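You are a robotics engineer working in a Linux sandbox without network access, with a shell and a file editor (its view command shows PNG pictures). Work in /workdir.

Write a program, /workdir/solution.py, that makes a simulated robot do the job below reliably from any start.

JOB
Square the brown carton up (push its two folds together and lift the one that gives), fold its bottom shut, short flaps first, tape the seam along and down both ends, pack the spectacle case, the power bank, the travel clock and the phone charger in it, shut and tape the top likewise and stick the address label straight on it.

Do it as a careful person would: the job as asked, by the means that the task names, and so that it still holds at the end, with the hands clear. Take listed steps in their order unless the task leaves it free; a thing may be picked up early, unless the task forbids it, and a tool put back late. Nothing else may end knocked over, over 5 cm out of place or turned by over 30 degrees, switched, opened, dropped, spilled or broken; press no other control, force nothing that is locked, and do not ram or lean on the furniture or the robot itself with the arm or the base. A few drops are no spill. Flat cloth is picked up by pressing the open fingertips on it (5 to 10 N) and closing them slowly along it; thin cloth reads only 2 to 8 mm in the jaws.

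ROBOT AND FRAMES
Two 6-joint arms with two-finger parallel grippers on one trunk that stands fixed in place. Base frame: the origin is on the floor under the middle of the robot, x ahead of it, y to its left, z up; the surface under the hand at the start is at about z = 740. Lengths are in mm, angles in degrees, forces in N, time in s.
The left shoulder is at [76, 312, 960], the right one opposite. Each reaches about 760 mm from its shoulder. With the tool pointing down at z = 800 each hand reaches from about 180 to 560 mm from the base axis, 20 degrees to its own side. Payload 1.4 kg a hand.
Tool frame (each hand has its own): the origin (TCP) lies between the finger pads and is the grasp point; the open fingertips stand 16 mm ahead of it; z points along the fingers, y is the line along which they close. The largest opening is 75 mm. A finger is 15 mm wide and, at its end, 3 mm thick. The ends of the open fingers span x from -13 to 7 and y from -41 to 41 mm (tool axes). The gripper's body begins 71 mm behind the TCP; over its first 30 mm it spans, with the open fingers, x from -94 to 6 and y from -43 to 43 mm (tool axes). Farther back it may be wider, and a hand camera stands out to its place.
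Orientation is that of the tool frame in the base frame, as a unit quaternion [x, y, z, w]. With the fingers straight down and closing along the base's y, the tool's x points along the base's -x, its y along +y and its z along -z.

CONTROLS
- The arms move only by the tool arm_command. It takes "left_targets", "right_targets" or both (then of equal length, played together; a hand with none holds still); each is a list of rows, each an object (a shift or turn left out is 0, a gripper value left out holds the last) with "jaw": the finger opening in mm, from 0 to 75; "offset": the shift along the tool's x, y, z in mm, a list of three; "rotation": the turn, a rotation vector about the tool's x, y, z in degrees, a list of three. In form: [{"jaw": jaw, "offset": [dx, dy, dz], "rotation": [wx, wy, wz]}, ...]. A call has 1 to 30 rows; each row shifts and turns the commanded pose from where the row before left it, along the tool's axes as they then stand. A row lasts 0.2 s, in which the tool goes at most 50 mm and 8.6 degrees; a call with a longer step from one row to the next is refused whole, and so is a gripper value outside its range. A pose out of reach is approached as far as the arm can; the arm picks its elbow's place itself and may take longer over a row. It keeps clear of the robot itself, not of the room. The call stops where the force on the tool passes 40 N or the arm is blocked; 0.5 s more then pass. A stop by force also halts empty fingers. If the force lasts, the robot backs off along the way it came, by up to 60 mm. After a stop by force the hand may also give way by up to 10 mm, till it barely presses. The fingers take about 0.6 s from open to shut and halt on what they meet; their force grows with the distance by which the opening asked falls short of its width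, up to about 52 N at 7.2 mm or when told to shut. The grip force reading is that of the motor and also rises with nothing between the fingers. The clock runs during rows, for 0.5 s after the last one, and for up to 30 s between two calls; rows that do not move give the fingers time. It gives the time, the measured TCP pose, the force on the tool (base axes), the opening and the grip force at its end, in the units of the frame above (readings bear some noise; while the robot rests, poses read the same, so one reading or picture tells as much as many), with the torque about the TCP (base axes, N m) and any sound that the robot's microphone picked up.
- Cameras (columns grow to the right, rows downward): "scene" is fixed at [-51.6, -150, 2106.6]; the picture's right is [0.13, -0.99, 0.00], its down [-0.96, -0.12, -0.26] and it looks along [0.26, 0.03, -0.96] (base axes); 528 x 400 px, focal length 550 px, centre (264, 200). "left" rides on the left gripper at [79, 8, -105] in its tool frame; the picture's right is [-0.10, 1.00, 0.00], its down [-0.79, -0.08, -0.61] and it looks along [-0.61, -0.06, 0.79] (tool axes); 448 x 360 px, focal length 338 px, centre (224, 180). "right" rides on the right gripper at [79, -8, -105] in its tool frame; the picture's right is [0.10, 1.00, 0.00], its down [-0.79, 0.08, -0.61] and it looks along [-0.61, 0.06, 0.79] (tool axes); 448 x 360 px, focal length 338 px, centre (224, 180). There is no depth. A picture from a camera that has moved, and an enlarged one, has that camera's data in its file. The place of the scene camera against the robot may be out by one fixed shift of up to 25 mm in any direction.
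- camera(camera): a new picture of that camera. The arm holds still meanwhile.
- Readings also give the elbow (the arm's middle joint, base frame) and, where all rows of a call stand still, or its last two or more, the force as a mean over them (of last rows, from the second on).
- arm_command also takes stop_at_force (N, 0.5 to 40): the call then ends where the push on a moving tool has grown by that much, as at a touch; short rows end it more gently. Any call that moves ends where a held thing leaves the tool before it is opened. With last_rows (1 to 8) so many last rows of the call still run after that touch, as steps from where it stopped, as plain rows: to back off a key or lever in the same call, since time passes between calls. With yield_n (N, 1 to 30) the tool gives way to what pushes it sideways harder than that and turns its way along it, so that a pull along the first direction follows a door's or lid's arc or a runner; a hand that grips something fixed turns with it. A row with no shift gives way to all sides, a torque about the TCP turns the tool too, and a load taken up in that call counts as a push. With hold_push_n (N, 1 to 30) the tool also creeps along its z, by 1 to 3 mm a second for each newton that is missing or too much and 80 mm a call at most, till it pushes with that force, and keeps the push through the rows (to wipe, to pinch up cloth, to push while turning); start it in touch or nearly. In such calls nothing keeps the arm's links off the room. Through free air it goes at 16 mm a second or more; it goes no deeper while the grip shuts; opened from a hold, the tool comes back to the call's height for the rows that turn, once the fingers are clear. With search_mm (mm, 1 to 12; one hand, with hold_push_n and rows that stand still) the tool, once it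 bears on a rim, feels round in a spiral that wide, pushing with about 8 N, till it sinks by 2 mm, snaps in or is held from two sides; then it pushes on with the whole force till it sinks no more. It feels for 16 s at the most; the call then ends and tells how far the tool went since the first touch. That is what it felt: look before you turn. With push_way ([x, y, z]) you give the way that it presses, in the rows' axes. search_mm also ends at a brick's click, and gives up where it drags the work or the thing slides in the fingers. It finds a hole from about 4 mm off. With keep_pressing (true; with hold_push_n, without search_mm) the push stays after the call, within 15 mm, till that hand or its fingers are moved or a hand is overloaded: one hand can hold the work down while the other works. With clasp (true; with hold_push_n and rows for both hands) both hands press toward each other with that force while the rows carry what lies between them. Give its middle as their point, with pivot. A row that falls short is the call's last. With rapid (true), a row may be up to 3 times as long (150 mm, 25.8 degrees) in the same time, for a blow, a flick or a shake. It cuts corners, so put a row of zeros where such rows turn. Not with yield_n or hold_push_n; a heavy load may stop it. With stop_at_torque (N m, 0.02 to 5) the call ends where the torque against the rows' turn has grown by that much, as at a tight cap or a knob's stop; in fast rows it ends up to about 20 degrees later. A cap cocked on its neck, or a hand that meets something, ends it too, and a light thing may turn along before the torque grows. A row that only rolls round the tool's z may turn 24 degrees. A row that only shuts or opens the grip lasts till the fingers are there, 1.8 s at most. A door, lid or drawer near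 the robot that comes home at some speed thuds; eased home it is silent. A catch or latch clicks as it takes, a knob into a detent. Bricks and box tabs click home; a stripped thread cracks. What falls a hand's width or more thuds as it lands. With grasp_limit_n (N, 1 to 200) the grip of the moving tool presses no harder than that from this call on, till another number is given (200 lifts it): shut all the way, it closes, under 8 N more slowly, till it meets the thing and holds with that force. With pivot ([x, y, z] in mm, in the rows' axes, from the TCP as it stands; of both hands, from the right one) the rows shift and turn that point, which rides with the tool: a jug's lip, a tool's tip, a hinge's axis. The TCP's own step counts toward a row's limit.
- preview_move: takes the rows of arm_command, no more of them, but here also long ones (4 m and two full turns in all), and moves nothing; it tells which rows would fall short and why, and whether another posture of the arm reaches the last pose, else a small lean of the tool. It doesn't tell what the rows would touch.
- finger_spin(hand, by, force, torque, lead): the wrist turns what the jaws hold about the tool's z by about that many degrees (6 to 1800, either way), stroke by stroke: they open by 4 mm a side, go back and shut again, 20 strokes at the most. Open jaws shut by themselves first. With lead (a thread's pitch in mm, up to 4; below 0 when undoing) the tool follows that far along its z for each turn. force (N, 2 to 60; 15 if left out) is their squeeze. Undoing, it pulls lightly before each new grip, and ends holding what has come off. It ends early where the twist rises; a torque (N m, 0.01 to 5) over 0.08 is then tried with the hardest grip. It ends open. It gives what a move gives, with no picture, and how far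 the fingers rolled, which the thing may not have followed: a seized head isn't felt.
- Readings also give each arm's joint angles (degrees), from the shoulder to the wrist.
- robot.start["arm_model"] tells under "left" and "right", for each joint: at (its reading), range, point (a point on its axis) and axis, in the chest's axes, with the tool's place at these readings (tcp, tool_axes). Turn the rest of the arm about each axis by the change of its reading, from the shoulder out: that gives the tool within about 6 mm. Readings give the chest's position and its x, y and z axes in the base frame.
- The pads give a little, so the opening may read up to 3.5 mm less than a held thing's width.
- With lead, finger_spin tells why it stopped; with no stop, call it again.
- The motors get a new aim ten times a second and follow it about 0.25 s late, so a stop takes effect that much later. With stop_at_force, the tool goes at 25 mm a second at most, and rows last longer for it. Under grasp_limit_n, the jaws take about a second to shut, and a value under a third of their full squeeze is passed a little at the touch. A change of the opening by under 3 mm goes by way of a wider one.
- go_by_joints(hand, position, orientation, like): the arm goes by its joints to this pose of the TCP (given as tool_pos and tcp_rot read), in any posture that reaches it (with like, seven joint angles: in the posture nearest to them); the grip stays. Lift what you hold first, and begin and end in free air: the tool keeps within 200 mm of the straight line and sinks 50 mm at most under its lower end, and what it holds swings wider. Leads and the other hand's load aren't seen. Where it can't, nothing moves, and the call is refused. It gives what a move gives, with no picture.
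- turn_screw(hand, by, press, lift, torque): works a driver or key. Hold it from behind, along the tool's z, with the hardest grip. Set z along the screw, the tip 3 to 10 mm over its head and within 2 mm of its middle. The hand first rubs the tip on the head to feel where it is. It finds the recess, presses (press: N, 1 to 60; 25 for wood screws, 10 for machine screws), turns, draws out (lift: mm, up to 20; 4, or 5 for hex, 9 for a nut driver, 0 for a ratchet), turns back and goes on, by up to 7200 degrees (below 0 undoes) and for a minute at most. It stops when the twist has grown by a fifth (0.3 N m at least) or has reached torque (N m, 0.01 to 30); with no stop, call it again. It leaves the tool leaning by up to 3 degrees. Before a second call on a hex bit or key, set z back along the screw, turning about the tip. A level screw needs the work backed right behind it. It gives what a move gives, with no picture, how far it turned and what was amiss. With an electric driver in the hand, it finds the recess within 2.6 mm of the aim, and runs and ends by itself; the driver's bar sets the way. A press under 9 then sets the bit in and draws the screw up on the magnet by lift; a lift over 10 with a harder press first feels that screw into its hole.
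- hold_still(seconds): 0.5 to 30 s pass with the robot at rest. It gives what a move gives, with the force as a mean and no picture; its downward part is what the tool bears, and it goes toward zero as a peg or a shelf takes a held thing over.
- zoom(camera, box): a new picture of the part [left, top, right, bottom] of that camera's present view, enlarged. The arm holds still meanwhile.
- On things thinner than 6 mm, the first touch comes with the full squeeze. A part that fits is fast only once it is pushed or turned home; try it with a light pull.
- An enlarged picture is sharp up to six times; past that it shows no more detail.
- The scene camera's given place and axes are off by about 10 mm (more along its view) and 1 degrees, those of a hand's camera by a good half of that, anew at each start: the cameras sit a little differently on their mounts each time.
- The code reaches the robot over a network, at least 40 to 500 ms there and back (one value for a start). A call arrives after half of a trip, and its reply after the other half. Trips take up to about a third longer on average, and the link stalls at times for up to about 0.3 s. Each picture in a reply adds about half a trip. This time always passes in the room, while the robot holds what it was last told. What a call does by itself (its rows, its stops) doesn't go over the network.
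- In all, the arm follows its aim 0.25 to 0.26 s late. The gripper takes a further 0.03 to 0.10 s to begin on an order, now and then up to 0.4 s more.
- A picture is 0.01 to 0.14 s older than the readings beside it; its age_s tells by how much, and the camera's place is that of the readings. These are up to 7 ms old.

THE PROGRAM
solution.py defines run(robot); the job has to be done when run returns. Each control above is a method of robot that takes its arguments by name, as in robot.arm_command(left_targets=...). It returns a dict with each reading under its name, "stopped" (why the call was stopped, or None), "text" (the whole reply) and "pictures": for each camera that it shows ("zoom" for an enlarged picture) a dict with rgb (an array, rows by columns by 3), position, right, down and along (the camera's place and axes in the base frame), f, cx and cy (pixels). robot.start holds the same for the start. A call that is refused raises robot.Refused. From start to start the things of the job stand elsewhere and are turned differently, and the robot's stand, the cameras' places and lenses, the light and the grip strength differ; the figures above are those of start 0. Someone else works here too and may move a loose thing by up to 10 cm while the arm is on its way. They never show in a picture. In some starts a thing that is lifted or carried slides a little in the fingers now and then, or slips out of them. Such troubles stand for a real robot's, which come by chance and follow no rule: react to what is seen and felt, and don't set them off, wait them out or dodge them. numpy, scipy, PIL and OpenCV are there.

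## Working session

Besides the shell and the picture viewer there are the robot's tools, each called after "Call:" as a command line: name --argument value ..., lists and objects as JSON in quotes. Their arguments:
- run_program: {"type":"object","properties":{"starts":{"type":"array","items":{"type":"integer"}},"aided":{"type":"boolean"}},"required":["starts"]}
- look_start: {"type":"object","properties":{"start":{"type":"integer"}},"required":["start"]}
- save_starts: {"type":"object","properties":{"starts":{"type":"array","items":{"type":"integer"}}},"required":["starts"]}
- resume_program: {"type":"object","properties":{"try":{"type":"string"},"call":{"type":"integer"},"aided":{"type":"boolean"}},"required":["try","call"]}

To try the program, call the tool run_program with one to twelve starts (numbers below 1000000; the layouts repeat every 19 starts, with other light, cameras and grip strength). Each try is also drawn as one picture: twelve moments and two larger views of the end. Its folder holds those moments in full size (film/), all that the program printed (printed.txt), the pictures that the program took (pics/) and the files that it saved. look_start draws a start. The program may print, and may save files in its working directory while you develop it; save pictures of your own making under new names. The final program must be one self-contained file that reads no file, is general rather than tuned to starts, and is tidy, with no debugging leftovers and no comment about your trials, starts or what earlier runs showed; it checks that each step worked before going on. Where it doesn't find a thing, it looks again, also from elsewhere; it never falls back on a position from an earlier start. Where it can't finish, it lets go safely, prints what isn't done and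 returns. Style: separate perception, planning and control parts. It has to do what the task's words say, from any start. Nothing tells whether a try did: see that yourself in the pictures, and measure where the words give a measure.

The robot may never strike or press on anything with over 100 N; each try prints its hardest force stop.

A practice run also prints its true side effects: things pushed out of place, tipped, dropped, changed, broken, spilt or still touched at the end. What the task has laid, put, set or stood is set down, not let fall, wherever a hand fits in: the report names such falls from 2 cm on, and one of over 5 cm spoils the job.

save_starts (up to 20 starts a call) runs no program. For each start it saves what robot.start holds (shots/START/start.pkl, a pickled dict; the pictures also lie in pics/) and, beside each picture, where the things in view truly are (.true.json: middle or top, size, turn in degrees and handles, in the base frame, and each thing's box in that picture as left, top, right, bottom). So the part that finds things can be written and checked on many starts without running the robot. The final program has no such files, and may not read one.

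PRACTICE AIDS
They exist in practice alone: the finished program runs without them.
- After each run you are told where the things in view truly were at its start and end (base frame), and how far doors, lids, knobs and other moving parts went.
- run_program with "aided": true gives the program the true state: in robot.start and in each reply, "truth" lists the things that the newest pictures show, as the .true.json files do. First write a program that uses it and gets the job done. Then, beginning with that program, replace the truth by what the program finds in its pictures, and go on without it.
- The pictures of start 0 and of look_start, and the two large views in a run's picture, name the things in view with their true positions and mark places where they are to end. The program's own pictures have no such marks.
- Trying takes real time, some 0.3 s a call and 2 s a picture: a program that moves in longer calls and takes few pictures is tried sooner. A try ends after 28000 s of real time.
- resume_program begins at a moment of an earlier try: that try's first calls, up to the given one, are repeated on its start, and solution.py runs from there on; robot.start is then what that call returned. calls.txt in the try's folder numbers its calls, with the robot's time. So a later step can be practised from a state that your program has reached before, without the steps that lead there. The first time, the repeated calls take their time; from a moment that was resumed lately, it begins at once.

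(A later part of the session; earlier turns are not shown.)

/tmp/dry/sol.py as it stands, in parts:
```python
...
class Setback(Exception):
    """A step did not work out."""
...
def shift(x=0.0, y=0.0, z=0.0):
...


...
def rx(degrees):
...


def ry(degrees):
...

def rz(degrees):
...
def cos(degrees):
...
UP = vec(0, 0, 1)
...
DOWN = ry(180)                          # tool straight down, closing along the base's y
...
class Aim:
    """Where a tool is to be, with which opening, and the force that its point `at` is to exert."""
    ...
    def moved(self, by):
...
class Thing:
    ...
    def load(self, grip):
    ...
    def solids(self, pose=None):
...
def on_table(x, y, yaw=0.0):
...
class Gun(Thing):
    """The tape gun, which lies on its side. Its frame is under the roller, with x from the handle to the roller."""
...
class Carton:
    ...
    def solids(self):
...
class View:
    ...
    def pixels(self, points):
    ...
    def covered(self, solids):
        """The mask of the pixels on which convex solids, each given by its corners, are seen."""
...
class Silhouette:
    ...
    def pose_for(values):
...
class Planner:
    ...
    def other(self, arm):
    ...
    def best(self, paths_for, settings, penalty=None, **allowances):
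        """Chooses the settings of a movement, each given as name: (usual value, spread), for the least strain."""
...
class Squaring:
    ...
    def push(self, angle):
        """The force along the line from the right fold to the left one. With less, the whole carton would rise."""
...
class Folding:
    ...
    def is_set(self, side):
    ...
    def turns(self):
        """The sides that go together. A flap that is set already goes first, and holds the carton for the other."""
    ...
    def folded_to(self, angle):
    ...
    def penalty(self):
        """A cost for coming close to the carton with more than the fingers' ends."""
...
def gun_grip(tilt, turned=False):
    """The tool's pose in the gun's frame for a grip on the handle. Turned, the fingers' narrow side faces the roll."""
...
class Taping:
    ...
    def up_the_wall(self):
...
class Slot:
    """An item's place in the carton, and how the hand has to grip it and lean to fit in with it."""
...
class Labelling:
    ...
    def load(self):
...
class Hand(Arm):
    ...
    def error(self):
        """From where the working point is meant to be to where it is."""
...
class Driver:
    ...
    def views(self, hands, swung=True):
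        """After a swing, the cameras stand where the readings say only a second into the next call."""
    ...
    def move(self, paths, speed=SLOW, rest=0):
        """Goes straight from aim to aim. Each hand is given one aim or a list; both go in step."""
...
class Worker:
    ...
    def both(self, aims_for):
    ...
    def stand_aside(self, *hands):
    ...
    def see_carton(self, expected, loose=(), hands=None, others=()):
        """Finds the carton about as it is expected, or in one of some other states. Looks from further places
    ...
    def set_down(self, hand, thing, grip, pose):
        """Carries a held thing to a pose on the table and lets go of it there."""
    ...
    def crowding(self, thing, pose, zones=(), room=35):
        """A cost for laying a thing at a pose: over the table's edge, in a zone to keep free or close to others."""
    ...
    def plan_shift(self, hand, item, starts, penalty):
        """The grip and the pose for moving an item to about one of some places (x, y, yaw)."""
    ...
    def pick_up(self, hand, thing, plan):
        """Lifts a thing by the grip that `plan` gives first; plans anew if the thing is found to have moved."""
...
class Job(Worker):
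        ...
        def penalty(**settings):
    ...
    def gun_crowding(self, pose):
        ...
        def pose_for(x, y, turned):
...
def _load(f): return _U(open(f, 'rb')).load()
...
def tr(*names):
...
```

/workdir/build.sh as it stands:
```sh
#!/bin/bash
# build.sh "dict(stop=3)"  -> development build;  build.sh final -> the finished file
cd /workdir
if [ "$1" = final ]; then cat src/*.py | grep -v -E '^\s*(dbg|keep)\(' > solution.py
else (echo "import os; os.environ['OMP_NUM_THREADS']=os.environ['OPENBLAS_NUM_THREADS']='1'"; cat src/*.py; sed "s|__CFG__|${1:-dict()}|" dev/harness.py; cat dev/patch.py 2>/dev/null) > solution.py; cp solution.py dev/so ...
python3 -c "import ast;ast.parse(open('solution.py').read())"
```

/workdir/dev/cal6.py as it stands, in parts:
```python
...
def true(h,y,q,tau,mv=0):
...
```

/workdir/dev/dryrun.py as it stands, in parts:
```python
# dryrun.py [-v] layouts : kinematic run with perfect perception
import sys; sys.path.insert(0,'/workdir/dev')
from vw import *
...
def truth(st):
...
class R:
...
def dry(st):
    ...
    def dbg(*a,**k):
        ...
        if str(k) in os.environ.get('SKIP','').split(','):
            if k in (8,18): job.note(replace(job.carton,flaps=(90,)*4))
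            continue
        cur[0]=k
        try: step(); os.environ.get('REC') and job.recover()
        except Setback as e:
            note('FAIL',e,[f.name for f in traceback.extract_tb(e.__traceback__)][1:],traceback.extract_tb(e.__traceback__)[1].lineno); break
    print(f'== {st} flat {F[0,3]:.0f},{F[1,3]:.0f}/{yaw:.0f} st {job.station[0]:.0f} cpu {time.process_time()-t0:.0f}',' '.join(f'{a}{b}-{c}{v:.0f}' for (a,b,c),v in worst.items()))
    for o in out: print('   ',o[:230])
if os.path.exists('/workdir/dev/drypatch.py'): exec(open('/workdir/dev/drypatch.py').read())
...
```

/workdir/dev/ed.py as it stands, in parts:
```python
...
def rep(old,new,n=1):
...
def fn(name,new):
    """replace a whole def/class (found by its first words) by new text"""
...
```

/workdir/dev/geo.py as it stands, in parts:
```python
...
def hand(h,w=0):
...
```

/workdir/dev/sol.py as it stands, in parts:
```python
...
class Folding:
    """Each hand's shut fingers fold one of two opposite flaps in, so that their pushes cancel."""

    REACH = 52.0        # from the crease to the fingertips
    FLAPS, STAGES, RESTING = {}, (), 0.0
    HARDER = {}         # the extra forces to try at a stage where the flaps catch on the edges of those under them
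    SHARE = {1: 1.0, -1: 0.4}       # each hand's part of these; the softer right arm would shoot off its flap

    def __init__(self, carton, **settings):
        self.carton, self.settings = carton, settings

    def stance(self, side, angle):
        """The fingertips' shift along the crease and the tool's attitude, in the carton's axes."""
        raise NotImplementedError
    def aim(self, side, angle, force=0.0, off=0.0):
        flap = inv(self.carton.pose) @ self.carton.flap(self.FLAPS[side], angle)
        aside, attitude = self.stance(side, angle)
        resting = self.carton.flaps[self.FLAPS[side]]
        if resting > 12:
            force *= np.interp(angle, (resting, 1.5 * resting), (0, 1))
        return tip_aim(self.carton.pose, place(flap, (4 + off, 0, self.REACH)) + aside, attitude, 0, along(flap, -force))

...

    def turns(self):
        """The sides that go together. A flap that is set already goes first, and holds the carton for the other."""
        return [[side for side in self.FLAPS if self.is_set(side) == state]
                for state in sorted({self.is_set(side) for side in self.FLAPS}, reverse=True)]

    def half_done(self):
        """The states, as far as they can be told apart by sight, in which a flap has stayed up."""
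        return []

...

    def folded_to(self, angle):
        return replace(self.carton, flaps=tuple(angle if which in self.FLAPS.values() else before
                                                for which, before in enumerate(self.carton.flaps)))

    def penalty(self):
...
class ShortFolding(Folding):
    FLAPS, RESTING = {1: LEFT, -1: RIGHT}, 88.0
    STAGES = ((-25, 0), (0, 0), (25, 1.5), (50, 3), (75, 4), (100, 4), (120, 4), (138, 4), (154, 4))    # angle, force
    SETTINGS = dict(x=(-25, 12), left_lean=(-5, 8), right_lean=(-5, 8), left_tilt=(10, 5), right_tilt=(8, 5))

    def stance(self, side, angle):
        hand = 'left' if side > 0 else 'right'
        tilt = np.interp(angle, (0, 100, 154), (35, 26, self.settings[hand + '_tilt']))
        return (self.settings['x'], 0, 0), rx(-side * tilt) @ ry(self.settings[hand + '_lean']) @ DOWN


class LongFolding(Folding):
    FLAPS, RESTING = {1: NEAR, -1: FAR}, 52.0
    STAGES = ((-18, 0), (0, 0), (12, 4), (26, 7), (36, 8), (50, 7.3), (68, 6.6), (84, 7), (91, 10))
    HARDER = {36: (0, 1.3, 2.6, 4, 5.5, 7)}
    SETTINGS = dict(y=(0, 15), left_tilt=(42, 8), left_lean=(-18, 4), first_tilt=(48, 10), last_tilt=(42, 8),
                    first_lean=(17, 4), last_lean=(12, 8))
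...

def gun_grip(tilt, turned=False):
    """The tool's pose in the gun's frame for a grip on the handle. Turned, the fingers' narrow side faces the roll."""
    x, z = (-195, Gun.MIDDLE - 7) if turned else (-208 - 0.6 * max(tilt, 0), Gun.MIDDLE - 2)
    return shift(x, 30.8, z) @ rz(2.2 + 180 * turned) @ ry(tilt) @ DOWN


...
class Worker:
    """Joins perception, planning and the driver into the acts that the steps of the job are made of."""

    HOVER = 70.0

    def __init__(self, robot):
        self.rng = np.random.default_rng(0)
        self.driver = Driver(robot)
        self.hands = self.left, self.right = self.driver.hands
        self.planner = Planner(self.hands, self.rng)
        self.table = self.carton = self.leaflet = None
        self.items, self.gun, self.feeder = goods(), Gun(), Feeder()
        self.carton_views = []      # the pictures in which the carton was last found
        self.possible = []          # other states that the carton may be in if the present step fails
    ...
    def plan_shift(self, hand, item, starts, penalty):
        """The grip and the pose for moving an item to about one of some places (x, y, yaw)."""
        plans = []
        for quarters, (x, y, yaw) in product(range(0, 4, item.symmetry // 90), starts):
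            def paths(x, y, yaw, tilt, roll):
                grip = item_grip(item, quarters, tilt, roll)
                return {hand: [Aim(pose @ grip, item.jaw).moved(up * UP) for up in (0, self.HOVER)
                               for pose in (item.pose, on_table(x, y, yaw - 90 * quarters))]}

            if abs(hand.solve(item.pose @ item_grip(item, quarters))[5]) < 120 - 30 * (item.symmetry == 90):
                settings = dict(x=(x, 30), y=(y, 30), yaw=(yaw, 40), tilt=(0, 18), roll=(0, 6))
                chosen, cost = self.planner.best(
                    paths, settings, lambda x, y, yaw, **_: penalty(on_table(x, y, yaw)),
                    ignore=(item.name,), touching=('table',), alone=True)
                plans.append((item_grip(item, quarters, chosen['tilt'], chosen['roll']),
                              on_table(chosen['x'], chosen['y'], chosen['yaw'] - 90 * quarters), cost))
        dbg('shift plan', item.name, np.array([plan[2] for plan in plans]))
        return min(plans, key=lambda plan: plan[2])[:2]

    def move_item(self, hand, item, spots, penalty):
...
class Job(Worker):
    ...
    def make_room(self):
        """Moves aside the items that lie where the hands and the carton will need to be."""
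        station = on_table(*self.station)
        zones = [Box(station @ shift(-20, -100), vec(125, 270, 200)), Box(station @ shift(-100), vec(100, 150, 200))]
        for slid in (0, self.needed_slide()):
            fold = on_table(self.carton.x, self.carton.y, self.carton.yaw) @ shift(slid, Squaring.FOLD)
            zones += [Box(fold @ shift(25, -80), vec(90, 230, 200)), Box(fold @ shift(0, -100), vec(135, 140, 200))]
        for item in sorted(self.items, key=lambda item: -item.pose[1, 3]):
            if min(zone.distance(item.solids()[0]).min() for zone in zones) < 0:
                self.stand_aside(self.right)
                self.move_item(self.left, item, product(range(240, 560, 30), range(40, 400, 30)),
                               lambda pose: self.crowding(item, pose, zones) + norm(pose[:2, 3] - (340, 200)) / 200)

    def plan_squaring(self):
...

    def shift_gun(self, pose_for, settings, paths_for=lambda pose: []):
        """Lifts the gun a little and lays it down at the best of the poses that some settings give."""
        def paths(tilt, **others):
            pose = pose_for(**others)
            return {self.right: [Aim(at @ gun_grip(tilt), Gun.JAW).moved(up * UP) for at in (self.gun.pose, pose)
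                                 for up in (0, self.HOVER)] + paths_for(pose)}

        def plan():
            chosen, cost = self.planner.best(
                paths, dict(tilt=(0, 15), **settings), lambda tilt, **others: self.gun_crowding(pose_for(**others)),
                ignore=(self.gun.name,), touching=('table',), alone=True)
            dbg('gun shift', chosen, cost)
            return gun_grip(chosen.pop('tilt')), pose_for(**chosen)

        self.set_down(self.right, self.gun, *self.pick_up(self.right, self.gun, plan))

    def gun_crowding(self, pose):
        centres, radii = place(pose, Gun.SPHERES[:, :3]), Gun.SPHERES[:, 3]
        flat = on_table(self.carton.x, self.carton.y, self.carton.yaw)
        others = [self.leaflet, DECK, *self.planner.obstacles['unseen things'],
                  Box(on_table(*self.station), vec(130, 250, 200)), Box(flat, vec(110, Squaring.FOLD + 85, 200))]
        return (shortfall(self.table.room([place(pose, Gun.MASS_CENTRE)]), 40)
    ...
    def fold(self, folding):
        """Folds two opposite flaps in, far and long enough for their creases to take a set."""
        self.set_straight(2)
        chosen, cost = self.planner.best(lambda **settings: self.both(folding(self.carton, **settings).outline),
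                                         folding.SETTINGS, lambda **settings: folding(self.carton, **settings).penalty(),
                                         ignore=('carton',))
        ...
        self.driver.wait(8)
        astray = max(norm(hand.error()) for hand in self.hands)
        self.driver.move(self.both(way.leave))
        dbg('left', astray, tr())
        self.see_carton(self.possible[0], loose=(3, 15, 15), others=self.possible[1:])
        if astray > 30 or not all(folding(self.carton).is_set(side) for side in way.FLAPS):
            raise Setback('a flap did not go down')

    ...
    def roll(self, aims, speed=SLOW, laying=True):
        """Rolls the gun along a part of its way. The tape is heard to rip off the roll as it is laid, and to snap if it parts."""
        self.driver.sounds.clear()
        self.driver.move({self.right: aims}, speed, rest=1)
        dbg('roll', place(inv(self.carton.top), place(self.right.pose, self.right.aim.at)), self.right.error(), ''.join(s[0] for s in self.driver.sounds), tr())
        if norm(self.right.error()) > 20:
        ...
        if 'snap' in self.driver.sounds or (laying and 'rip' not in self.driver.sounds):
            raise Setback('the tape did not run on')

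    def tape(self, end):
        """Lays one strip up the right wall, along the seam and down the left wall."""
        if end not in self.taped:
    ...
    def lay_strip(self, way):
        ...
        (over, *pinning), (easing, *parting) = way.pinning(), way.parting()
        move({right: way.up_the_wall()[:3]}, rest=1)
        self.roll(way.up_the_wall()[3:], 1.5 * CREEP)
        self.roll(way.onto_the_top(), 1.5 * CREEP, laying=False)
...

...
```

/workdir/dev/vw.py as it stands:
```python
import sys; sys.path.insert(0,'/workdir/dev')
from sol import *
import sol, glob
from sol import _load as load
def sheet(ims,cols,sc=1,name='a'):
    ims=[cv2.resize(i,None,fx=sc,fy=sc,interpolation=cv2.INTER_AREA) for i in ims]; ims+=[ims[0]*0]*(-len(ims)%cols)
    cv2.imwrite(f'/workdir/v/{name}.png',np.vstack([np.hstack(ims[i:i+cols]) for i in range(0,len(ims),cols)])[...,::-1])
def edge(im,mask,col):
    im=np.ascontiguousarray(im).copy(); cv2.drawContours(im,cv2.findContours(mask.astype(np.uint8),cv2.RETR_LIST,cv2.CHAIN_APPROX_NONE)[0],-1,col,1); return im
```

```bash
cd /workdir; cat /tmp/dry/out.txt | cut -c1-170; echo == 4; dev/g 099 4 | awk '$2>=171 && $2<=235' | cut -c1-150; echo == 3;  dev/g 099 3 | awk '$2>=75' | grep -vE 'grasp|set down' | cut -c1-150 | grep -vE "^# (1[2-9][0-9]) spot"
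```

```text
== 4
# 171 tumble {middle=-25.3 skew=2.1 short_by=2.4 x=2.9 z=0.3 turning_x=5.9 yaw=-8.3} 0.9 pen0.0
# 174 span 227.0 [-3.3 -1.1 -1.7] [0.3 2.1 1.2] carton 377,-241,768 y-102 t1 lw:89
# 175 turned 228.3 [-1.8 0.7 -2. ] [-0.6 3.1 0.3] carton 330,-106,881 y-96 t87 lw:89
# 176 down 229.1 [-2.4 1.1 0.3] [-1.7 2.7 1.4] carton 334,-107,866 y-96 t88 lw:89
# 181 carton 0.71 410,-120/-6.0 c89.5 f[0 0 0 0] err [-0.8 -3.4 0. ] | carton 335,-108,866 y-96 t90 lw:89
# 182 tumble {middle=-20.0 skew=0.0 short_by=0.0 x=0.0 z=0.0 turning_x=0.0 yaw=0.0} 0.0 pen0.0
# 184 span 228.9 [-2. -0.9 -1.9] [0.3 0.9 2.4] carton 334,-109,895 y-96 t90 lw:89
# 185 turned 228.5 [2.4 -0.6 2.6] [-0.4 1.6 -0.7] carton 341,-121,882 y-90 t89 lw:92
# 186 down 229.2 [0.6 1. 0.5] [-3.5 2.5 0.5] carton 339,-119,868 y-90 t90 lw:91
# 192 carton 0.77 415,-122/0.8 c91.2 f[0 0 0 0] err [0.7 -5.3 0. ] | carton 338,-119,866 y-90 t90 lw:91
# 192 fold {x=-39.3 left_lean=-10.1 right_lean=-9.6 left_tilt=6.4 right_tilt=6.1} 9.9 pen4.5
# 194 (-25, 0) -26.7 [-0.5 -0.2 -4.5] [-0.7 0.4 -1.7] carton 338,-119,866 y-90 t90 lw:91
# 195 (0, 0) -0.5 [0.3 1.1 -3.4] [-0.5 0.3 0.5] carton 338,-119,866 y-90 t90 lw:91
# 196 (25, 1.5) 15.6 [0.8 11.2 -6.6] [0.8 -8. -0.8] carton 338,-117,866 y-90 t90 lw:91
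# 197 (50, 3) 35.2 [-0.1 28.9 -15.8] [1.7 -12.5 -2.7] carton 337,-120,866 y-90 t90 lw:89
# 198 (75, 4) 80.7 [-2.8 29. -16.2] [1.2 -12.8 -5.7] carton 336,-135,866 y-89 t90 lw:87
# 199 (100, 4) 97.7 [-2.9 25.1 4.5] [-0.4 -9.3 -7. ] carton 338,-141,866 y-89 t90 lw:90
# 200 (120, 4) 115.3 [-1.9 16. 13. ] [-2.2 -9.4 -7.4] carton 339,-148,866 y-89 t90 lw:92
# 201 (138, 4) 122.7 [-1. 6.6 26.1] [-3. -7.1 -5.5] carton 339,-148,866 y-89 t90 lw:92
# 202 (154, 4) 130.7 [2.3 -3. 34.6] [-3. -7. -4.3] carton 339,-148,866 y-89 t90 lw:92
# 204 left 35.3 carton 339,-168,866 y-89 t90 lw:87
# 208 carton 0.80 418,-175/1.6 c88.9 f[7 -1 88 88] err [1.9 -7.8 0. ] | carton 339,-168,866 y-89 t90 lw:87
# 208 SETBACK a flap did not go down | <lambda>:2467 fold:2226
# 213 carton 0.84 417,-173/1.2 c86.7 f[7 -1 88 88] err [0.9 -2.5 0. ] | carton 339,-168,866 y-89 t90 lw:87
# 213 tumble {middle=-20.0 skew=0.0 short_by=0.0 x=0.0 z=0.0 turning_x=0.0 yaw=0.0} 0.0 pen0.0
# 215 span 229.4 [-0.2 -0.4 -2.5] [0.6 1. -0.1] carton 339,-171,894 y-90 t90 lw:90
# 216 turned 228.8 [2.1 -0.6 1.8] [-1.1 1.3 -1.4] carton 339,-121,881 y-90 t89 lw:92
# 217 down 229.2 [1.2 0.9 -1.5] [-3.1 2.4 1. ] carton 337,-119,867 y-90 t90 lw:92
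# 223 carton 0.84 415,-121/0.4 c91.8 f[7 -1 88 88] err [1.6 -4.7 0. ] | carton 337,-119,866 y-90 t90 lw:92
# 223 fold {x=-33.3 left_lean=-8.4 right_lean=-8.2 left_tilt=8.9 right_tilt=4.8} 6.6 pen4.8
# 225 (-25, 0) -27.9 [-0.1 1.1 -3. ] [-1.4 -0.5 -3.4] carton 337,-119,866 y-90 t90 lw:92
# 226 (0, 0) -0.3 [-0.5 0.9 -3.4] [-1.9 0.4 -0.4] carton 337,-119,866 y-90 t90 lw:92
# 227 (25, 1.5) 24.7 [-1. 1.7 -4.1] [-2.1 0.6 1.3] carton 338,-135,866 y-89 t90 lw:92
# 228 (50, 3) 49.3 [-2.1 3.6 -5.6] [-1.3 -0.3 0.4] carton 339,-154,866 y-87 t90 lw:92
# 229 (75, 4) 72.2 [1.1 2.2 -2.1] [-1.1 0.3 1.1] carton 341,-168,866 y-86 t90 lw:92
# 230 (100, 4) 104.0 [-2.6 5.5 -10.6] [-3. -2.1 -4.9] carton 341,-170,866 y-86 t90 lw:92
# 231 (120, 4) 132.7 [-5.2 16.8 -17. ] [-3.6 -8.3 -8.5] carton 341,-178,866 y-85 t90 lw:92
# 232 (138, 4) 155.8 [-6.9 25.1 -17.2] [-3.2 -14.3 -9.4] carton 341,-189,866 y-84 t90 lw:92
# 233 (154, 4) 171.6 [-5.8 27.6 -14.1] [-4.6 -17.6 -6. ] carton 339,-201,866 y-82 t90 lw:91
# 235 left 30.6 carton 339,-201,866 y-82 t90 lw:91
== 3
# 76 shift plan spectacle case [0.1 0.1]
# 79 spot spectacle case 1.1 426,91/-29 err -0.5,0.4/-0.4
# 88 spot spectacle case 1.2 427,91/-29 err 0.1,-0.0/-0.2
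# 97 shift plan phone charger [13. 13. 4.4 3.8]
# 100 spot phone charger 0.9 551,-0/30 err -6.4,-1.4/-2.7
# 107 spot phone charger 0.0 none
# 113 spot phone charger 0.9 568,-94/29 err -2.7,-10.9/-0.8
# 113 shift plan phone charger [185.6 182.4 232.6 225.1]
# 116 spot phone charger 0.0 none
# 119 spot phone charger 1.0 565,-88/33 err -5.8,-5.1/3.1
# 119 shift plan phone charger [202.2 201.1 260.2 254.1]
# 132 shift plan phone charger [175.2 172.3 188.3 176. ]
# 138 SETBACK the phone charger could not be gripped | make_room:2035 move_item:1894 pick_up:1907
# 143 carton 0.95 484,-338/0.8 c1.6 f[0 0 0 0] err [-2.1 -0.4 -0.3] | carton 485,-263,742 y-89 t0
# 144 shift plan travel clock [2.2 2.2 3.2 3.1]
# 164 shift plan phone charger [129. 135.]
# 170 shift plan phone charger [165.4 178.8 190.1 168.5]
# 186 shift plan phone charger [110.1 109.7]
# 192 shift plan phone charger [107.3 109.7]
# 210 gun shift {tilt=-38.9 x=-20.3 y=-75.5 turned=-19.3} 306.9 r1J3=9 pen0.0
# 210 SETBACK the right arm cannot take the pose that is needed [from: ] [to: r0J3=18] | ready_gun:2196 shift_gun:2176 pick_up:1902 hover:1812
# 215 carton 0.93 483,-348/-1.6 c1.0 f[0 0 0 0] err [-2.3 -0.8 -0.3] | carton 487,-272,742 y-92 t0
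# 215 gun shift {tilt=-39.0 x=-21.9 y=-86.1 turned=-22.8} 310.7 r1J3=9 pen0.1
# 215 SETBACK the right arm cannot take the pose that is needed [from: ] [to: r0J3=18] | ready_gun:2196 shift_gun:2176 pick_up:1902 hover:1812
# 220 carton 0.92 482,-347/-2.0 c2.1 f[0 0 0 0] err [-1.9 -0.1 -0.3] | carton 487,-272,742 y-92 t0
# 220 gun shift {tilt=-39.1 x=-21.0 y=-85.8 turned=-22.6} 310.6 r1J3=9 pen0.1
# 220 SETBACK the right arm cannot take the pose that is needed [from: ] [to: r0J3=18] | ready_gun:2196 shift_gun:2176 pick_up:1902 hover:1812
```

```bash
cd /workdir && echo == 1; dev/g 099 1 | awk '$2>=231 && $2<=384' | grep -E 'roll|SETB|carton 0|taping|set down|end|spot' | cut -c1-150; echo == 2;  dev/g 099 2 | awk '$2>=308 && $2<=520' | grep -vE 'grasp|set down|shift plan| \(' | cut -c1-170
```

```text
== 1
# 241 carton 0.89 416,-121/1.1 c90.7 f[52 52 88 88] err [1.6 0.3 0. ] | bbf:53 carton 338,-124,866 y-88 t90 fbf:53 lw:90
# 249 carton 0.92 418,-120/1.2 c90.7 f[90 90 90 90] err [1. -0. 0.] | bbf:90 carton 340,-123,866 y-88 t90 fbf:91 lw:90
# 249 taping {tilt=4.0 last_lean=82.0 x=-55.0 y=10.0 yaw=-68.0 pitch=-30.0 roll=25.0} 0.0 
# 252 spot tape gun 1.0 415,-692/8 err -3.8,0.9/-2.5
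# 259 spot tape gun 0.9 416,-692/9 err -3.3,1.1/-2.0
# 269 roll [-2.3 -122.6 -5.4] [-2.4 2.8 -3.4] bbf:91 carton 340,-123,866 y-88 t90 fbf:91 lw:90
# 269 SETBACK the tape did not run on | <lambda>:2469 tape:2277 lay_strip:2290 roll:2265
# 278 set down [-3.6 -1.1 4.3] 21.8
# 286 carton 0.88 417,-121/1.0 c90.3 f[55 55 88 88] err [0.1 0.1 0. ] | bbf:53 carton 340,-123,866 y-88 t90 fbf:53 lw:90
# 294 carton 0.94 418,-119/1.1 c90.3 f[90 90 90 90] err [0.6 0.6 0. ] | bbf:90 carton 341,-122,866 y-88 t90 fbf:91 lw:90
# 294 taping {tilt=4.0 last_lean=82.0 x=-55.0 y=10.0 yaw=-68.0 pitch=-30.0 roll=25.0} 0.0 
# 298 spot tape gun 0.8 414,-692/10 err -4.3,2.5/-2.3
# 304 spot tape gun 0.9 415,-693/10 err -3.4,2.2/-2.0
# 314 roll [-4.7 -121.4 -5. ] [-4.8 3.9 -3. ] bbf:91 carton 341,-122,866 y-88 t90 fbf:91 lw:90
# 314 SETBACK the tape did not run on | <lambda>:2469 tape:2277 lay_strip:2290 roll:2265
# 323 set down [-3.5 -1.6 6.3] 21.8
# 330 carton 0.84 418,-120/1.3 c91.2 f[55 55 88 88] err [1.1 -2.3 0. ] | bbf:53 carton 340,-121,866 y-88 t90 fbf:54 lw:89
# 338 carton 0.92 421,-120/1.1 c91.2 f[90 90 90 90] err [1.9 -1.6 0. ] | bbf:90 btf:3 carton 342,-121,866 y-88 t90 fbf:91 lw:89
# 338 taping {tilt=4.0 last_lean=82.0 x=-55.0 y=10.0 yaw=-68.0 pitch=-30.0 roll=25.0} 0.0 
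# 341 spot tape gun 0.8 412,-695/10 err -3.3,2.1/-2.7
# 346 spot tape gun 1.0 412,-695/11 err -2.9,2.1/-2.4
# 356 roll [-3. -120.5 -3.4] [-3.1 4.8 -1.4] r bbf:91 btf:3 carton 343,-121,866 y-88 t90 fbf:91 lw:89
# 357 roll [-5.4 -103.7 13.6] [-5.5 0.6 -4.4] bbf:91 btf:3 carton 343,-121,866 y-88 t90 fbf:91 lw:89
# 360 roll [-0.5 25.6 9.1] [-0.5 0.6 -2.9] rrr bbf:91 btf:3 carton 343,-121,866 y-88 t90 fbf:91 lw:89
# 363 roll [-5. 86.1 6.5] [-4.9 -5.4 -5.5] rrr bbf:90 carton 341,-121,866 y-88 t90 fbf:91 lw:89
# 364 roll [-4.7 125.1 -19.1] [-4.7 -1.4 -3.1] r bbf:90 carton 341,-121,866 y-88 t90 fbf:91 lw:89
# 367 roll [-7.4 123.4 -41.2] [-7.3 -2.1 -3.2] r bbf:90 carton 341,-121,866 y-89 t90 fbf:91 lw:89
# 368 end [-7.3 -2.2 -0.3] ['rip', 'rip']
# 376 set down [-2.4 -3.3 3.8] 21.8
# 383 carton 0.85 418,-120/1.0 c91.2 f[90 90 90 90] err [0.8 -1.5 0. ] | bbf:90 carton 341,-121,866 y-89 t90 fbf:91 lw:89
== 2
# 308 packing spectacle case {yaw=0.0} 0.0 
# 312 spot spectacle case 1.2 315,189/-84 err -2.0,-6.9/0.1
# 318 spot spectacle case 1.1 315,189/-84 err -1.8,-7.4/-0.1
# 330 spot spectacle case 1.1 323,69/53 err -1.8,-0.3/-0.1
# 336 spot spectacle case 1.2 324,70/53 err -1.4,0.5/-0.2
# 345 placed [-4.2 2.4 6.2] carton 479,-121,792 y-88 t90? e case 423,-124,769 y-178 t11
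# 349 out carton 479,-121,792 y-88 t90? e case 445,-123,764 y-175 t0
# 353 carton 0.77 402,-126/2.0 c90.6 f[0 0 0 0] err [-0.5 -1.4 1.9] | bbf:90? carton 479,-121,792 y-88 t90 fbf:90? lw:90
# 353 seen 0.50
# 354 packing power bank {yaw=0.0} 0.1 
# 358 spot power bank 1.2 219,98/6 err -1.6,-4.2/0.2
# 363 spot power bank 1.2 219,98/6 err -1.6,-4.2/0.1
# 375 spot power bank 1.1 330,70/45 err -1.7,0.2/-0.3
# 381 spot power bank 1.1 331,71/45 err -0.7,0.8/-0.4
# 390 placed [-3.1 -0.3 1.7] carton 479,-121,792 y-88 t90? r bank 382,-172,759 y-178 t1
# 393 out carton 479,-121,792 y-88 t90? r bank 379,-173,759 y-179 t0
# 397 carton 0.68 398,-126/1.3 c90.6 f[0 0 0 0] err [-0.1 -1.5 1.9] | bbf:90? carton 475,-122,792 y-89 t90 fbf:90? lw:90
# 397 seen 0.56
# 398 packing travel clock {yaw=0.0} 0.0 
# 402 spot travel clock 1.1 241,313/147 err 0.1,0.2/0.3
# 408 spot travel clock 1.1 242,312/147 err 0.9,-0.6/0.3
# 420 spot travel clock 1.1 322,63/133 err -3.1,0.2/1.1
# 427 spot travel clock 1.1 322,64/133 err -3.3,0.6/1.2
# 437 placed [-2.2 -0. 4.9] clock 377,-85,761 y-179 t1 carton 475,-122,792 y-89 t90?
# 440 out clock 374,-86,760 y-180 t0 carton 475,-122,792 y-89 t90?
# 444 carton 0.71 396,-127/0.7 c90.6 f[0 0 0 0] err [0.2 -1.8 1.9] | bbf:90? carton 472,-124,792 y-89 t90 fbf:90? lw:90
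# 444 seen 0.18
# 448 packing phone charger {yaw=0.0} 0.0 
# 452 spot phone charger 0.9 409,229/-46 err 2.9,-7.4/-0.9
# 458 spot phone charger 0.7 409,228/-46 err 3.0,-7.8/-0.6
# 470 spot phone charger 1.0 325,66/-0 err -0.7,-0.6/0.8
# 478 spot phone charger 0.8 325,67/-0 err -0.8,-0.1/0.6
# 484 placed [-1.5 -2. 5. ] carton 472,-124,792 y-89 t90? harger 376,-143,784 y0 t1
# 487 out carton 472,-124,792 y-89 t90? harger 375,-143,784 y0 t0
# 491 carton 0.74 395,-127/0.7 c90.6 f[0 0 0 0] err [-0.1 -1.6 1.9] | bbf:90? carton 472,-124,792 y-89 t90 fbf:90? lw:90
# 491 seen 0.72
# 492 fold {x=-32.0 left_lean=1.6 right_lean=-13.0 left_tilt=7.2 right_tilt=9.2} 9.3 pen5.2
# 504 left 28.1 bbf:90? carton 472,-124,792 y-89 t90 fbf:90? ltf:84 lw:90 rtf:73
# 508 carton 0.83 396,-127/0.9 c89.3 f[2 -3 88 88] err [0.2 -2.5 1.9] | bbf:90? carton 472,-124,792 y-89 t90 fbf:90? ltf:84 lw:90 rtf:73
# 509 fold {y=8.1 left_tilt=42.0 left_lean=-18.0 first_tilt=37.0 last_tilt=42.0 first_lean=11.1 last_lean=12.0} 13.9 r2s30:leaflet=5 pen0.0
```

```bash
cd /workdir && cat > dev/raw <<'EOF'
#!/bin/bash
# raw RUN START from to : raw calls
grep -E '^[0-9]' /workdir/runs/$1_start$2/log.txt | awk -v a=$3 -v b=$4 '$1>=a && $1<=b' | sed -E 's/ (bbf|btf|bw|carton|fbf|ftf|lbf|ltf|lw|rbf|rtf|rw)[: ][^ ]+//g; s/ y-?[0-9]+ t[0-9]+\??//' | cut -c1-${5:-150}
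EOF
chmod +x dev/raw; dev/raw 099 1 260 276; dev/raw 099 1 310 319; dev/raw 099 1 352 357; dev/raw 097 1 532 540; sed -n '/^class Taping/,/^class Labelling/p' src/55_movements.py; cat /tmp/dry/out.txt; pgrep -f dryrun
```

```text
260 arm r[367,-729,768] w22 
261 arm r[367,-727,833] w22 
262 arm r[439,-473,1012] w22 
263 arm r[428,-449,1018] w22 
264 arm r[427,-393,1020] w22 
265 arm r[427,-392,1020] w22 
266 arm r[428,-394,1018] w22 
267 arm r[428,-395,1023] w22 
268 arm r[427,-377,1031] w22 !! heard: rip
269 arm r[427,-379,1064] w22 
270 arm r[427,-379,1064] w22 
271 arm l[410,-28,945] w37 r[426,-379,1063] w22 
272 arm l[410,-24,1009] w36 
273 arm r[422,-395,1124] w22 
274 arm l[268,384,1020] w36 
275 arm r[376,-725,849] w22 !! heard: snap
276 arm r[366,-728,839] w22 
310 arm r[428,-391,1021] w22 
311 arm r[428,-391,1020] w22 
312 arm r[428,-391,1022] w22 
313 arm r[426,-376,1031] w22 !! heard: rip
314 arm r[426,-377,1064] w22 
315 arm r[426,-377,1064] w22 
316 arm l[409,-29,948] w37 r[425,-377,1065] w22 
317 arm l[406,-26,1014] w36 
318 arm r[426,-395,1123] w22 
319 arm l[269,384,1020] w36 
352 arm r[431,-392,1015] w22 
353 arm r[429,-392,1023] w22 
354 arm r[432,-392,1020] w22 
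355 arm r[429,-375,1032] w22 !! heard: rip
356 arm r[428,-376,1066] w22 !! heard: rip
357 arm r[427,-291,1126] w22 
532 arm r[427,-392,945] w22 
533 arm r[429,-392,949] w22 
534 arm r[428,-377,960] w22 
535 arm r[428,-379,993] w22 
536 arm r[428,-379,993] w22 
537 arm l[406,-29,865] w36 r[428,-378,994] w22 
538 arm l[405,-26,929] w36 
539 arm r[426,-397,1054] w22 
540 arm l[268,380,1020] w36 
class Taping:
    """The roller's way up the right wall, along the seam and down the left wall.

    The soft arm cannot press on an edge without slipping off it, so the roller rounds each edge as its push fades.
    """

    SETTINGS = dict(tilt=(4, 5), last_lean=(82, 6), x=(-55, 8), y=(10, 35), yaw=(-68, 25), pitch=(-30, 12), roll=(25, 35))
    GRIP = gun_grip(4, turned=True)
    STANDING = ry(90) @ rx(180)         # the gun with its roller down and the roll to the right
    EDGE = LENGTH / 2 + CARD
    WALL, TOP, LOW = EDGE + Gun.ROLLER_RADIUS, Gun.ROLLER_RADIUS, -48.0     # places of the roller's axis

    def __init__(self, carton, tilt, last_lean, x, y, yaw, pitch, roll):
        self.frame, self.grip, self.last_lean = carton.top, gun_grip(tilt, turned=True), last_lean
        self.pinned_at, self.pinning_attitude = (x, y), rz(yaw) @ ry(pitch) @ rz(roll) @ DOWN

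    def aim(self, y, z, lean, along_seam=0.0, down=0.0):
        gun = self.frame @ shift(0, y, z) @ rx(-lean) @ self.STANDING @ shift(*-Gun.ROLLER)
        roller = tuple(place(inv(self.grip), Gun.ROLLER))
        return Aim(gun @ self.grip, None, along(self.frame, 0, along_seam, -down), roller)

    def approach(self):
        return [self.aim(-self.WALL - off, self.LOW, -35) for off in (70, 12)]

    def up_the_wall(self):
        return [self.aim(-self.WALL, z, -35, push)
                for z, push in ((self.LOW, 0), (self.LOW, 6), (-34, 5.5), (-15, 4.5), (-5, 3), (-2, 0.5))]

    def onto_the_top(self):
        return [self.aim(2 - self.WALL, self.TOP + 2, -22), self.aim(9 - self.EDGE, self.TOP + 6, -12)]

    def first_half(self):
        """As far as is needed for the strip to keep the flaps shut."""
        return [self.aim(y, self.TOP, lean, 0.6, 5.5) for y, lean in ((15 - self.EDGE, -12), (25, -15))]

    def second_half(self):
        return [self.aim(self.EDGE - 22, self.TOP, 50, down=5.5)]

    def off_the_top(self):
        return [self.aim(self.EDGE - 9, self.TOP, 55, down=3), self.aim(self.EDGE - 3, self.TOP, 76),
                self.aim(self.WALL + 1, -5, self.last_lean), self.aim(self.WALL + 1, -16, self.last_lean)]

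    def down_the_wall(self):
        return [self.aim(self.WALL, z, self.last_lean, -4.5) for z in (-19, -38, self.LOW - 8)]

    def parting(self):
        """Draws the gun off the left wall till the tape parts."""
        return [self.aim(self.WALL + off, self.LOW - 8, lean)
                for off, lean in ((4, self.last_lean), (12, 60), (50, 40), (100, 20), (125, 10))]

    def pinning(self):
        """The left fingertips' way, over the right arm, down onto the near flap, to keep the carton from sliding."""
        return [tip_aim(self.frame, (*self.pinned_at, up), self.pinning_attitude, 0, -force * UP)
                for up, force in ((35, 0), (2, 0), (0, 13))]


@dataclass
class Slot:
    """An item's place in the carton, and how the hand has to grip it and lean to fit in with it."""
    place: tuple
    offset: float
    tilt: float = 0.0
    roll: float = 0.0


class Packing:
    """The right hand's way into the open carton with an item. The slots are clear of the short flaps' swing."""

    FLOOR = 2 * CARD + 0.6
    SLOTS = {'spectacle case': Slot((27, 0, 0), 7, roll=10), 'power bank': Slot((-19, -43, 0), -28, -6),
             'travel clock': Slot((-19, 41, 0), 15, 12), 'phone charger': Slot((-18, -15, 23), -7)}

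    def __init__(self, carton, item, yaw):
        slot = self.SLOTS[item.name]
        self.grip, self.yaw = item_grip(item, 0, slot.tilt, 0, slot.offset), yaw
        self.frame = on_table(carton.x, carton.y, carton.yaw) @ shift(z=self.FLOOR)
        self.pose = self.frame @ shift(*slot.place) @ rz(yaw - 90)
        self.held = self.pose @ shift(z=0.4 * item.size[1] * sin(slot.roll)) @ rx(slot.roll)
        self.inward = along(self.frame, -14 * np.sign(slot.place[0]), 8 - slot.tilt)
        self.heights = vec(LONG_WALL + FLAP + 18, 75, 48) - slot.place[2]

    def aim(self, up, off_the_walls=False):
        return Aim(self.held @ self.grip, at=(0, 0, 0)).moved(up * UP + off_the_walls * self.inward)

    def way_in(self):
        return [self.aim(up, off) for up, off in zip(self.heights, (True, True, False))]

    def making_room(self):
        """The shut fingers' way to slide the spectacle case up to the far wall, where the open hand does not fit."""
        return [tip_aim(self.frame, (x, -3, z), ry(-7) @ rz(self.yaw - 90) @ DOWN, 0)
                for x, z in ((10, 56), (-14, 52), (-14, 17), (20, 17), (8, 20), (8, 70))]


class Labelling:
14160
```

```bash
cd /workdir && ls runs/099_start1/k_05[5-9]*; dev/py <<'EOF'
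ims=[]
for run,k in (('099_start2',491),('099_start1',570)):
    (e,views,loose,found),truth=sol._load(f'/workdir/runs/{run}/k_{k:04d}_carton.pkl')
    print(truth['phone charger'])
    for v in views:
        im=v.rgb.copy(); c=v.pixels(np.array(truth['phone charger']['centre'],float)); 
        cv2.circle(im,tuple(c.astype(int)),1,(255,0,0),-1)
        x,y=np.clip(c.astype(int),(75,60),(373,300)); ims.append(cv2.resize(im[y-60:y+60,x-75:x+75],(448,360)))
(thing,views,behind,pose),truth=sol._load('/workdir/runs/099_start2/k_0470_spot.pkl'); v=views[0]
im=edge(v.rgb,v.covered(thing.solids(pose)),(255,255,0)); cv2.circle(im,tuple(v.pixels(np.array(truth['phone charger']['centre'],float)).astype(int)),2,(255,0,0),-1); ims.append(im)
sheet(ims,3)
EOF
```

```text
runs/099_start1/k_0555_spot.pkl
runs/099_start1/k_0570_carton.pkl
runs/099_start1/k_0580_carton.pkl
runs/099_start1/k_0596_carton.pkl
{'name': 'phone charger', 'centre': [375.0, -143.0, 784.0], 'size': [42.0, 64.0, 28.0], 'yaw': 0.0, 'tilt': 0, 'foot_top_z': [770.0, 798.0], 'n': 491}
{'name': 'phone charger', 'centre': [397.0, -128.0, 784.0], 'size': [42.0, 64.0, 28.0], 'yaw': -3.0, 'tilt': 0, 'foot_top_z': [770.0, 798.0], 'n': 570}
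```

View /workdir/v/a.png

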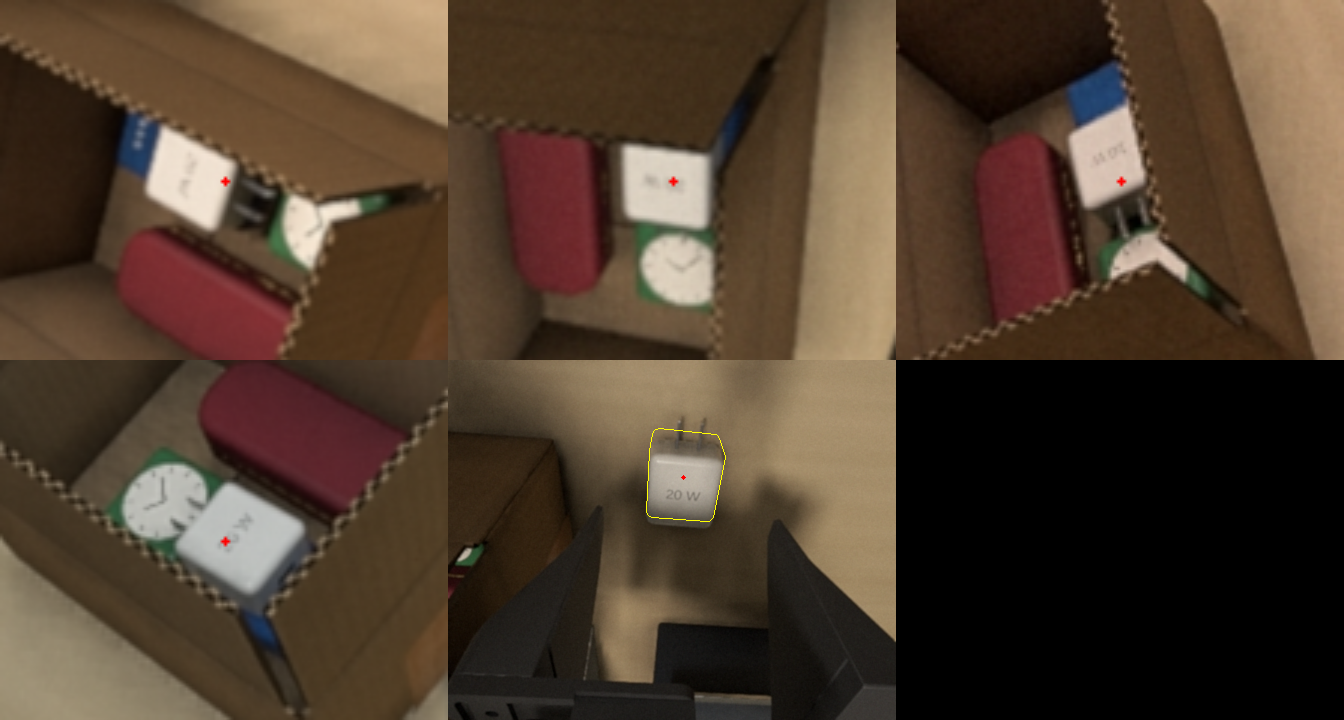

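```bash
cd /workdir && pkill -f dryrun; cat > /tmp/e.py <<'EOF'
import sys; sys.path.insert(0,'/workdir/dev')
from ed import *
rep("Slot((-18, -15, 23), -7)","Slot((-18, -4, 24), 3)")
rep("""        self.driver.sounds.clear()
        self.driver.move({self.right: aims}, speed, rest=1)
""","""        self.driver.move({self.right: aims}, speed, rest=1)
""")
rep("""            raise Setback('the tape did not run on')
""","""            raise Setback('the tape did not run on')
        if laying:
            self.driver.sounds.clear()
""")
rep("""        move({right: way.up_the_wall()[:3]}, rest=1)
""","""        self.driver.sounds.clear()
        move({right: way.up_the_wall()[:3]}, rest=1)
""")
rep("""    STAGES = ((-25, 0), (0, 0), (25, 1.5), (50, 3), (75, 4), (100, 4), (120, 4), (138, 4), (154, 4))    # angle, force
""","""    REACH = 56.0
    STAGES = ((-25, 0), (0, 0), (14, 2.5), (32, 4), (52, 4.3), (75, 4.3), (100, 4), (120, 4), (138, 4), (154, 4))
    HARDER, SHARE = {32: (0, 1, 2)}, {1: 1.0, -1: 1.0}
""")
rep("""    FLAPS, STAGES, RESTING = {}, (), 0.0
""","""    FLAPS, RESTING = {}, 0.0
    STAGES = ()         # angles, each with the force to push with
""")
rep("""        return (self.settings['x'], 0, 0), rx(-side * tilt) @ ry(self.settings[hand + '_lean']) @ DOWN
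""",'''        return (self.settings['x'], 0, 0), rx(-side * tilt) @ ry(self.settings[hand + '_lean']) @ DOWN

    def aim(self, side, angle, force=0.0, off=0.0):
        """If only the other flap is still up, a hand braces its wall against the other hand's push."""
        if self.is_set(side) and not self.is_set(-side):
            return super().aim(side, 0, force * max(cos(angle), 0), off + 20 * (angle < 0)).moved(-(self.REACH + 14) * UP)
        return super().aim(side, angle, force, off)
''')
rep('''    def turns(self):
        """The sides that go together. A flap that is set already goes first, and holds the carton for the other."""
        return [[side for side in self.FLAPS if self.is_set(side) == state]
                for state in sorted({self.is_set(side) for side in self.FLAPS}, reverse=True)]
''','''    def turns(self):
        """The sides that go through the stages together."""
        return [list(self.FLAPS)]
''')
rep('''    def half_done(self):
        return [replace(''','''    def turns(self):
        """A flap that is set already goes first, and its hand holds the carton for the other."""
        if self.is_set(1) == self.is_set(-1):
            return super().turns()
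        return [[side] for side in sorted(self.FLAPS, key=self.is_set, reverse=True)]

    def half_done(self):
        return [replace(''')
rep("""        resting = self.carton.flaps[self.FLAPS[side]]
        if resting > 12:
            force *= np.interp(angle, (resting, 1.5 * resting), (0, 1))
""","""        resting = self.carton.flaps[self.FLAPS[side]]
        if resting > 12 and angle > 0:
            force *= np.interp(angle, (resting, 1.5 * resting), (0, 1))
""")
rep("""    def folded_to(self, angle):
        return replace(self.carton, flaps=tuple(angle if which in self.FLAPS.values() else before
                                                for which, before in enumerate(self.carton.flaps)))
""","""    def folded_to(self, angle, sides=(1, -1)):
        return replace(self.carton, flaps=tuple(angle if which in map(self.FLAPS.get, sides) else before
                                                for which, before in enumerate(self.carton.flaps)))
""")
rep("""        astray = max(norm(hand.error()) for hand in self.hands)
        self.driver.move(self.both(way.leave))
        dbg('left', astray, tr())
        self.see_carton(self.possible[0], loose=(3, 15, 15), others=self.possible[1:])
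        if astray > 30 or not all(folding(self.carton).is_set(side) for side in way.FLAPS):
""","""        went_down = [hand.side for hand in self.hands if norm(hand.error()) < 30]
        self.driver.move(self.both(way.leave))
        dbg('left', went_down, tr())
        self.see_carton(way.folded_to(way.RESTING, went_down), loose=(3, 15, 15), others=way.half_done())
        if not all(map(folding(self.carton).is_set, way.FLAPS)):
""")
rep('''def gun_grip(tilt, turned=False):''','''def gun_grip(tilt, roll=0.0, turned=False):''')
rep("return shift(x, 30.8, z) @ rz(2.2 + 180 * turned) @ ry(tilt) @ DOWN","return shift(x, 30.8, z + 0.2 * abs(roll)) @ rz(2.2 + 180 * turned) @ rx(roll) @ ry(tilt) @ DOWN")
fn('shift_gun','''
    def shift_gun(self, pose_for, settings, paths_for=lambda pose: []):
        """Lifts the gun a little and lays it down at the best of the poses that some settings give."""
        def way_for(tilt, roll, last_roll, **others):
            return gun_grip(tilt, roll), gun_grip(tilt, last_roll), pose_for(**others)

        def paths(**chosen):
            grip, last_grip, pose = way_for(**chosen)
            return {self.right: [Aim(at, Gun.JAW).moved(up * UP) for at in (self.gun.pose @ grip, pose @ last_grip)
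                                 for up in (0, self.HOVER)] + paths_for(pose)}

        def plan():
            chosen, cost = self.planner.best(
                paths, dict(tilt=(0, 15), roll=(0, 10), last_roll=(0, 6), **settings),
                lambda **chosen: self.gun_crowding(way_for(**chosen)[2]), ignore=(self.gun.name,), touching=('table',), alone=True)
            dbg('gun shift', chosen, cost)
            return way_for(**chosen)

        _, last_grip, pose = self.pick_up(self.right, self.gun, plan)
        self.set_down(self.right, self.gun, last_grip, pose)
''')
rep("""                self.stand_aside(self.right)
                self.move_item(self.left, item, product(range(240, 560, 30), range(40, 400, 30)),
                               lambda pose: self.crowding(item, pose, zones) + norm(pose[:2, 3] - (340, 200)) / 200)
""","""                self.move_item(item, product(range(240, 560, 30), range(40, 400, 30)),
                               lambda pose: self.crowding(item, pose, zones) + norm(pose[:2, 3] - (340, 200)) / 200)
""")
rep("""        self.stand_aside(self.right)
        self.move_item(self.left, item, product(range(240, 480, 30), range(10, 170, 30)), penalty)
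""","""        self.move_item(item, self.BETWEEN_HANDS, penalty)
""")
fn('move_item','''
    def carry(self, hand, item, spots, penalty):
        """Takes an item to near that one of some spots at which a penalty is least."""
        self.stand_aside(self.planner.other(hand))
        starts = sorted([(*spot, yaw) for spot in spots for yaw in (0, -45, -90, 45)],
                        key=lambda start: penalty(on_table(*start)))[:2]
        self.set_down(hand, item, *self.pick_up(hand, item, lambda: self.plan_shift(hand, item, starts, penalty)))

    def move_item(self, item, spots, penalty):
        """The left hand moves an item. The right one brings it first if it lies too far over on its side."""
        from_left, from_right = (norm(item.pose[:2, 3] - (60, 300 * hand.side)) for hand in self.hands)
        if from_left > max(from_right, 595):
            self.carry(self.right, item, self.BETWEEN_HANDS,
                       lambda pose: self.crowding(item, pose, room=25) + (norm(pose[:2, 3] - (340, 70)) / 60) ** 2)
        self.carry(self.left, item, spots, penalty)
''')
rep("    HOVER = 70.0\n","    HOVER = 70.0\n    BETWEEN_HANDS = list(product(range(240, 480, 30), range(10, 170, 30)))      # spots that both hands can reach\n")
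rep("""        return min(plans, key=lambda plan: plan[2])[:2]
""","""        grip, pose, cost = min(plans, key=lambda plan: plan[2])
        if cost > 60 * (1 + self.failures):
            raise Setback(f'the {item.name} is out of the {hand.name} arm\\'s reach')
        return grip, pose
""")
EOF
python3 /tmp/e.py; ./build.sh "dict()"; sed -i "s/^    for o in out: print('   ',o\[:230\])/    for o in out: print('   ',o[:230])\n    sys.stdout.flush()/" dev/dryrun.py; python3 - <<'EOF'
import json,glob,numpy as np
for st in range(19):
    T={}
    for f in glob.glob(f'/workdir/shots/{st}/pics/*.true.json')+glob.glob(f'/workdir/shots/{st}/*.true.json'):
        d=json.load(open(f))
        for t in (d if isinstance(d,list) else d['things']): T[t['name']]=t
    g=T.get('red tape gun'); c=T['brown carton inside']; l=T.get('carton leaflet',{}).get('centre'); a=T.get('address label')
    far=max(np.hypot(t['centre'][0]-60,t['centre'][1]-300) for n,t in T.items() if n in ('spectacle case','power bank','travel clock','phone charger'))
    print(st,'carton',c['top'][:2],c['yaw'],'gun',g and (g['centre'][:2],g['yaw'],round(np.hypot(g['centre'][0]-60,g['centre'][1]+300))),'leaf',l and l[:2],'label',a and (a['centre'][:2],a['yaw']),'far item',round(far))
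EOF
```

```text
0 carton [226.0, -117.0] -85.0 gun None leaf [569.0, -210.0] label ([530.0, 94.0], -96.0) far item 468
1 carton [395.0, -245.0] -90.0 gun None leaf [668.0, -310.0] label ([610.0, 20.0], -90.0) far item 526
2 carton [295.0, -145.0] -90.0 gun None leaf None label ([510.0, 120.0], -90.0) far item 457
3 carton [440.0, -264.0] -89.0 gun None leaf [705.0, -270.0] label ([683.0, 41.0], -95.0) far item 580
4 carton [326.0, -250.0] -101.0 gun None leaf [598.0, -236.0] label ([589.0, 67.0], -86.0) far item 560
5 carton [375.0, -224.0] -105.0 gun None leaf None label ([606.0, 150.0], -81.0) far item 475
6 carton [395.0, -145.0] -90.0 gun ([478.0, -543.0], 5.0, 484) leaf [669.0, -210.0] label ([610.0, 120.0], -90.0) far item 492
7 carton [295.0, -195.0] -90.0 gun ([378.0, -593.0], 5.0, 432) leaf [568.0, -260.0] label ([510.0, 70.0], -90.0) far item 479
8 carton [295.0, -145.0] -90.0 gun None leaf [569.0, -210.0] label ([510.0, 120.0], -90.0) far item 420
9 carton [295.0, -145.0] -90.0 gun None leaf [569.0, -210.0] label ([510.0, 120.0], -90.0) far item 441
10 carton [255.0, -232.0] -88.0 gun None leaf [564.0, -310.0] label ([521.0, 60.0], -94.0) far item 510
11 carton [287.0, -148.0] -103.0 gun None leaf [561.0, -260.0] label ([510.0, 137.0], -122.0) far item 424
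12 carton [445.0, -195.0] -90.0 gun None leaf [718.0, -260.0] label ([660.0, 70.0], -90.0) far item 544
13 carton [420.0, -214.0] -90.0 gun None leaf [668.0, -260.0] label ([608.0, 130.0], -71.0) far item 523
14 carton [260.0, -84.0] -86.0 gun None leaf [563.0, -166.0] label ([472.0, 150.0], -80.0) far item 328
15 carton [295.0, -245.0] -90.0 gun None leaf [568.0, -310.0] label ([510.0, 20.0], -90.0) far item 511
16 carton [295.0, -195.0] -90.0 gun None leaf [568.0, -260.0] label ([510.0, 70.0], -90.0) far item 466
17 carton [394.0, -200.0] -98.0 gun None leaf None label ([550.0, 33.0], -80.0) far item 492
18 carton [247.0, -147.0] -80.0 gun None leaf [559.0, -191.0] label ([535.0, 215.0], -94.0) far item 376
```

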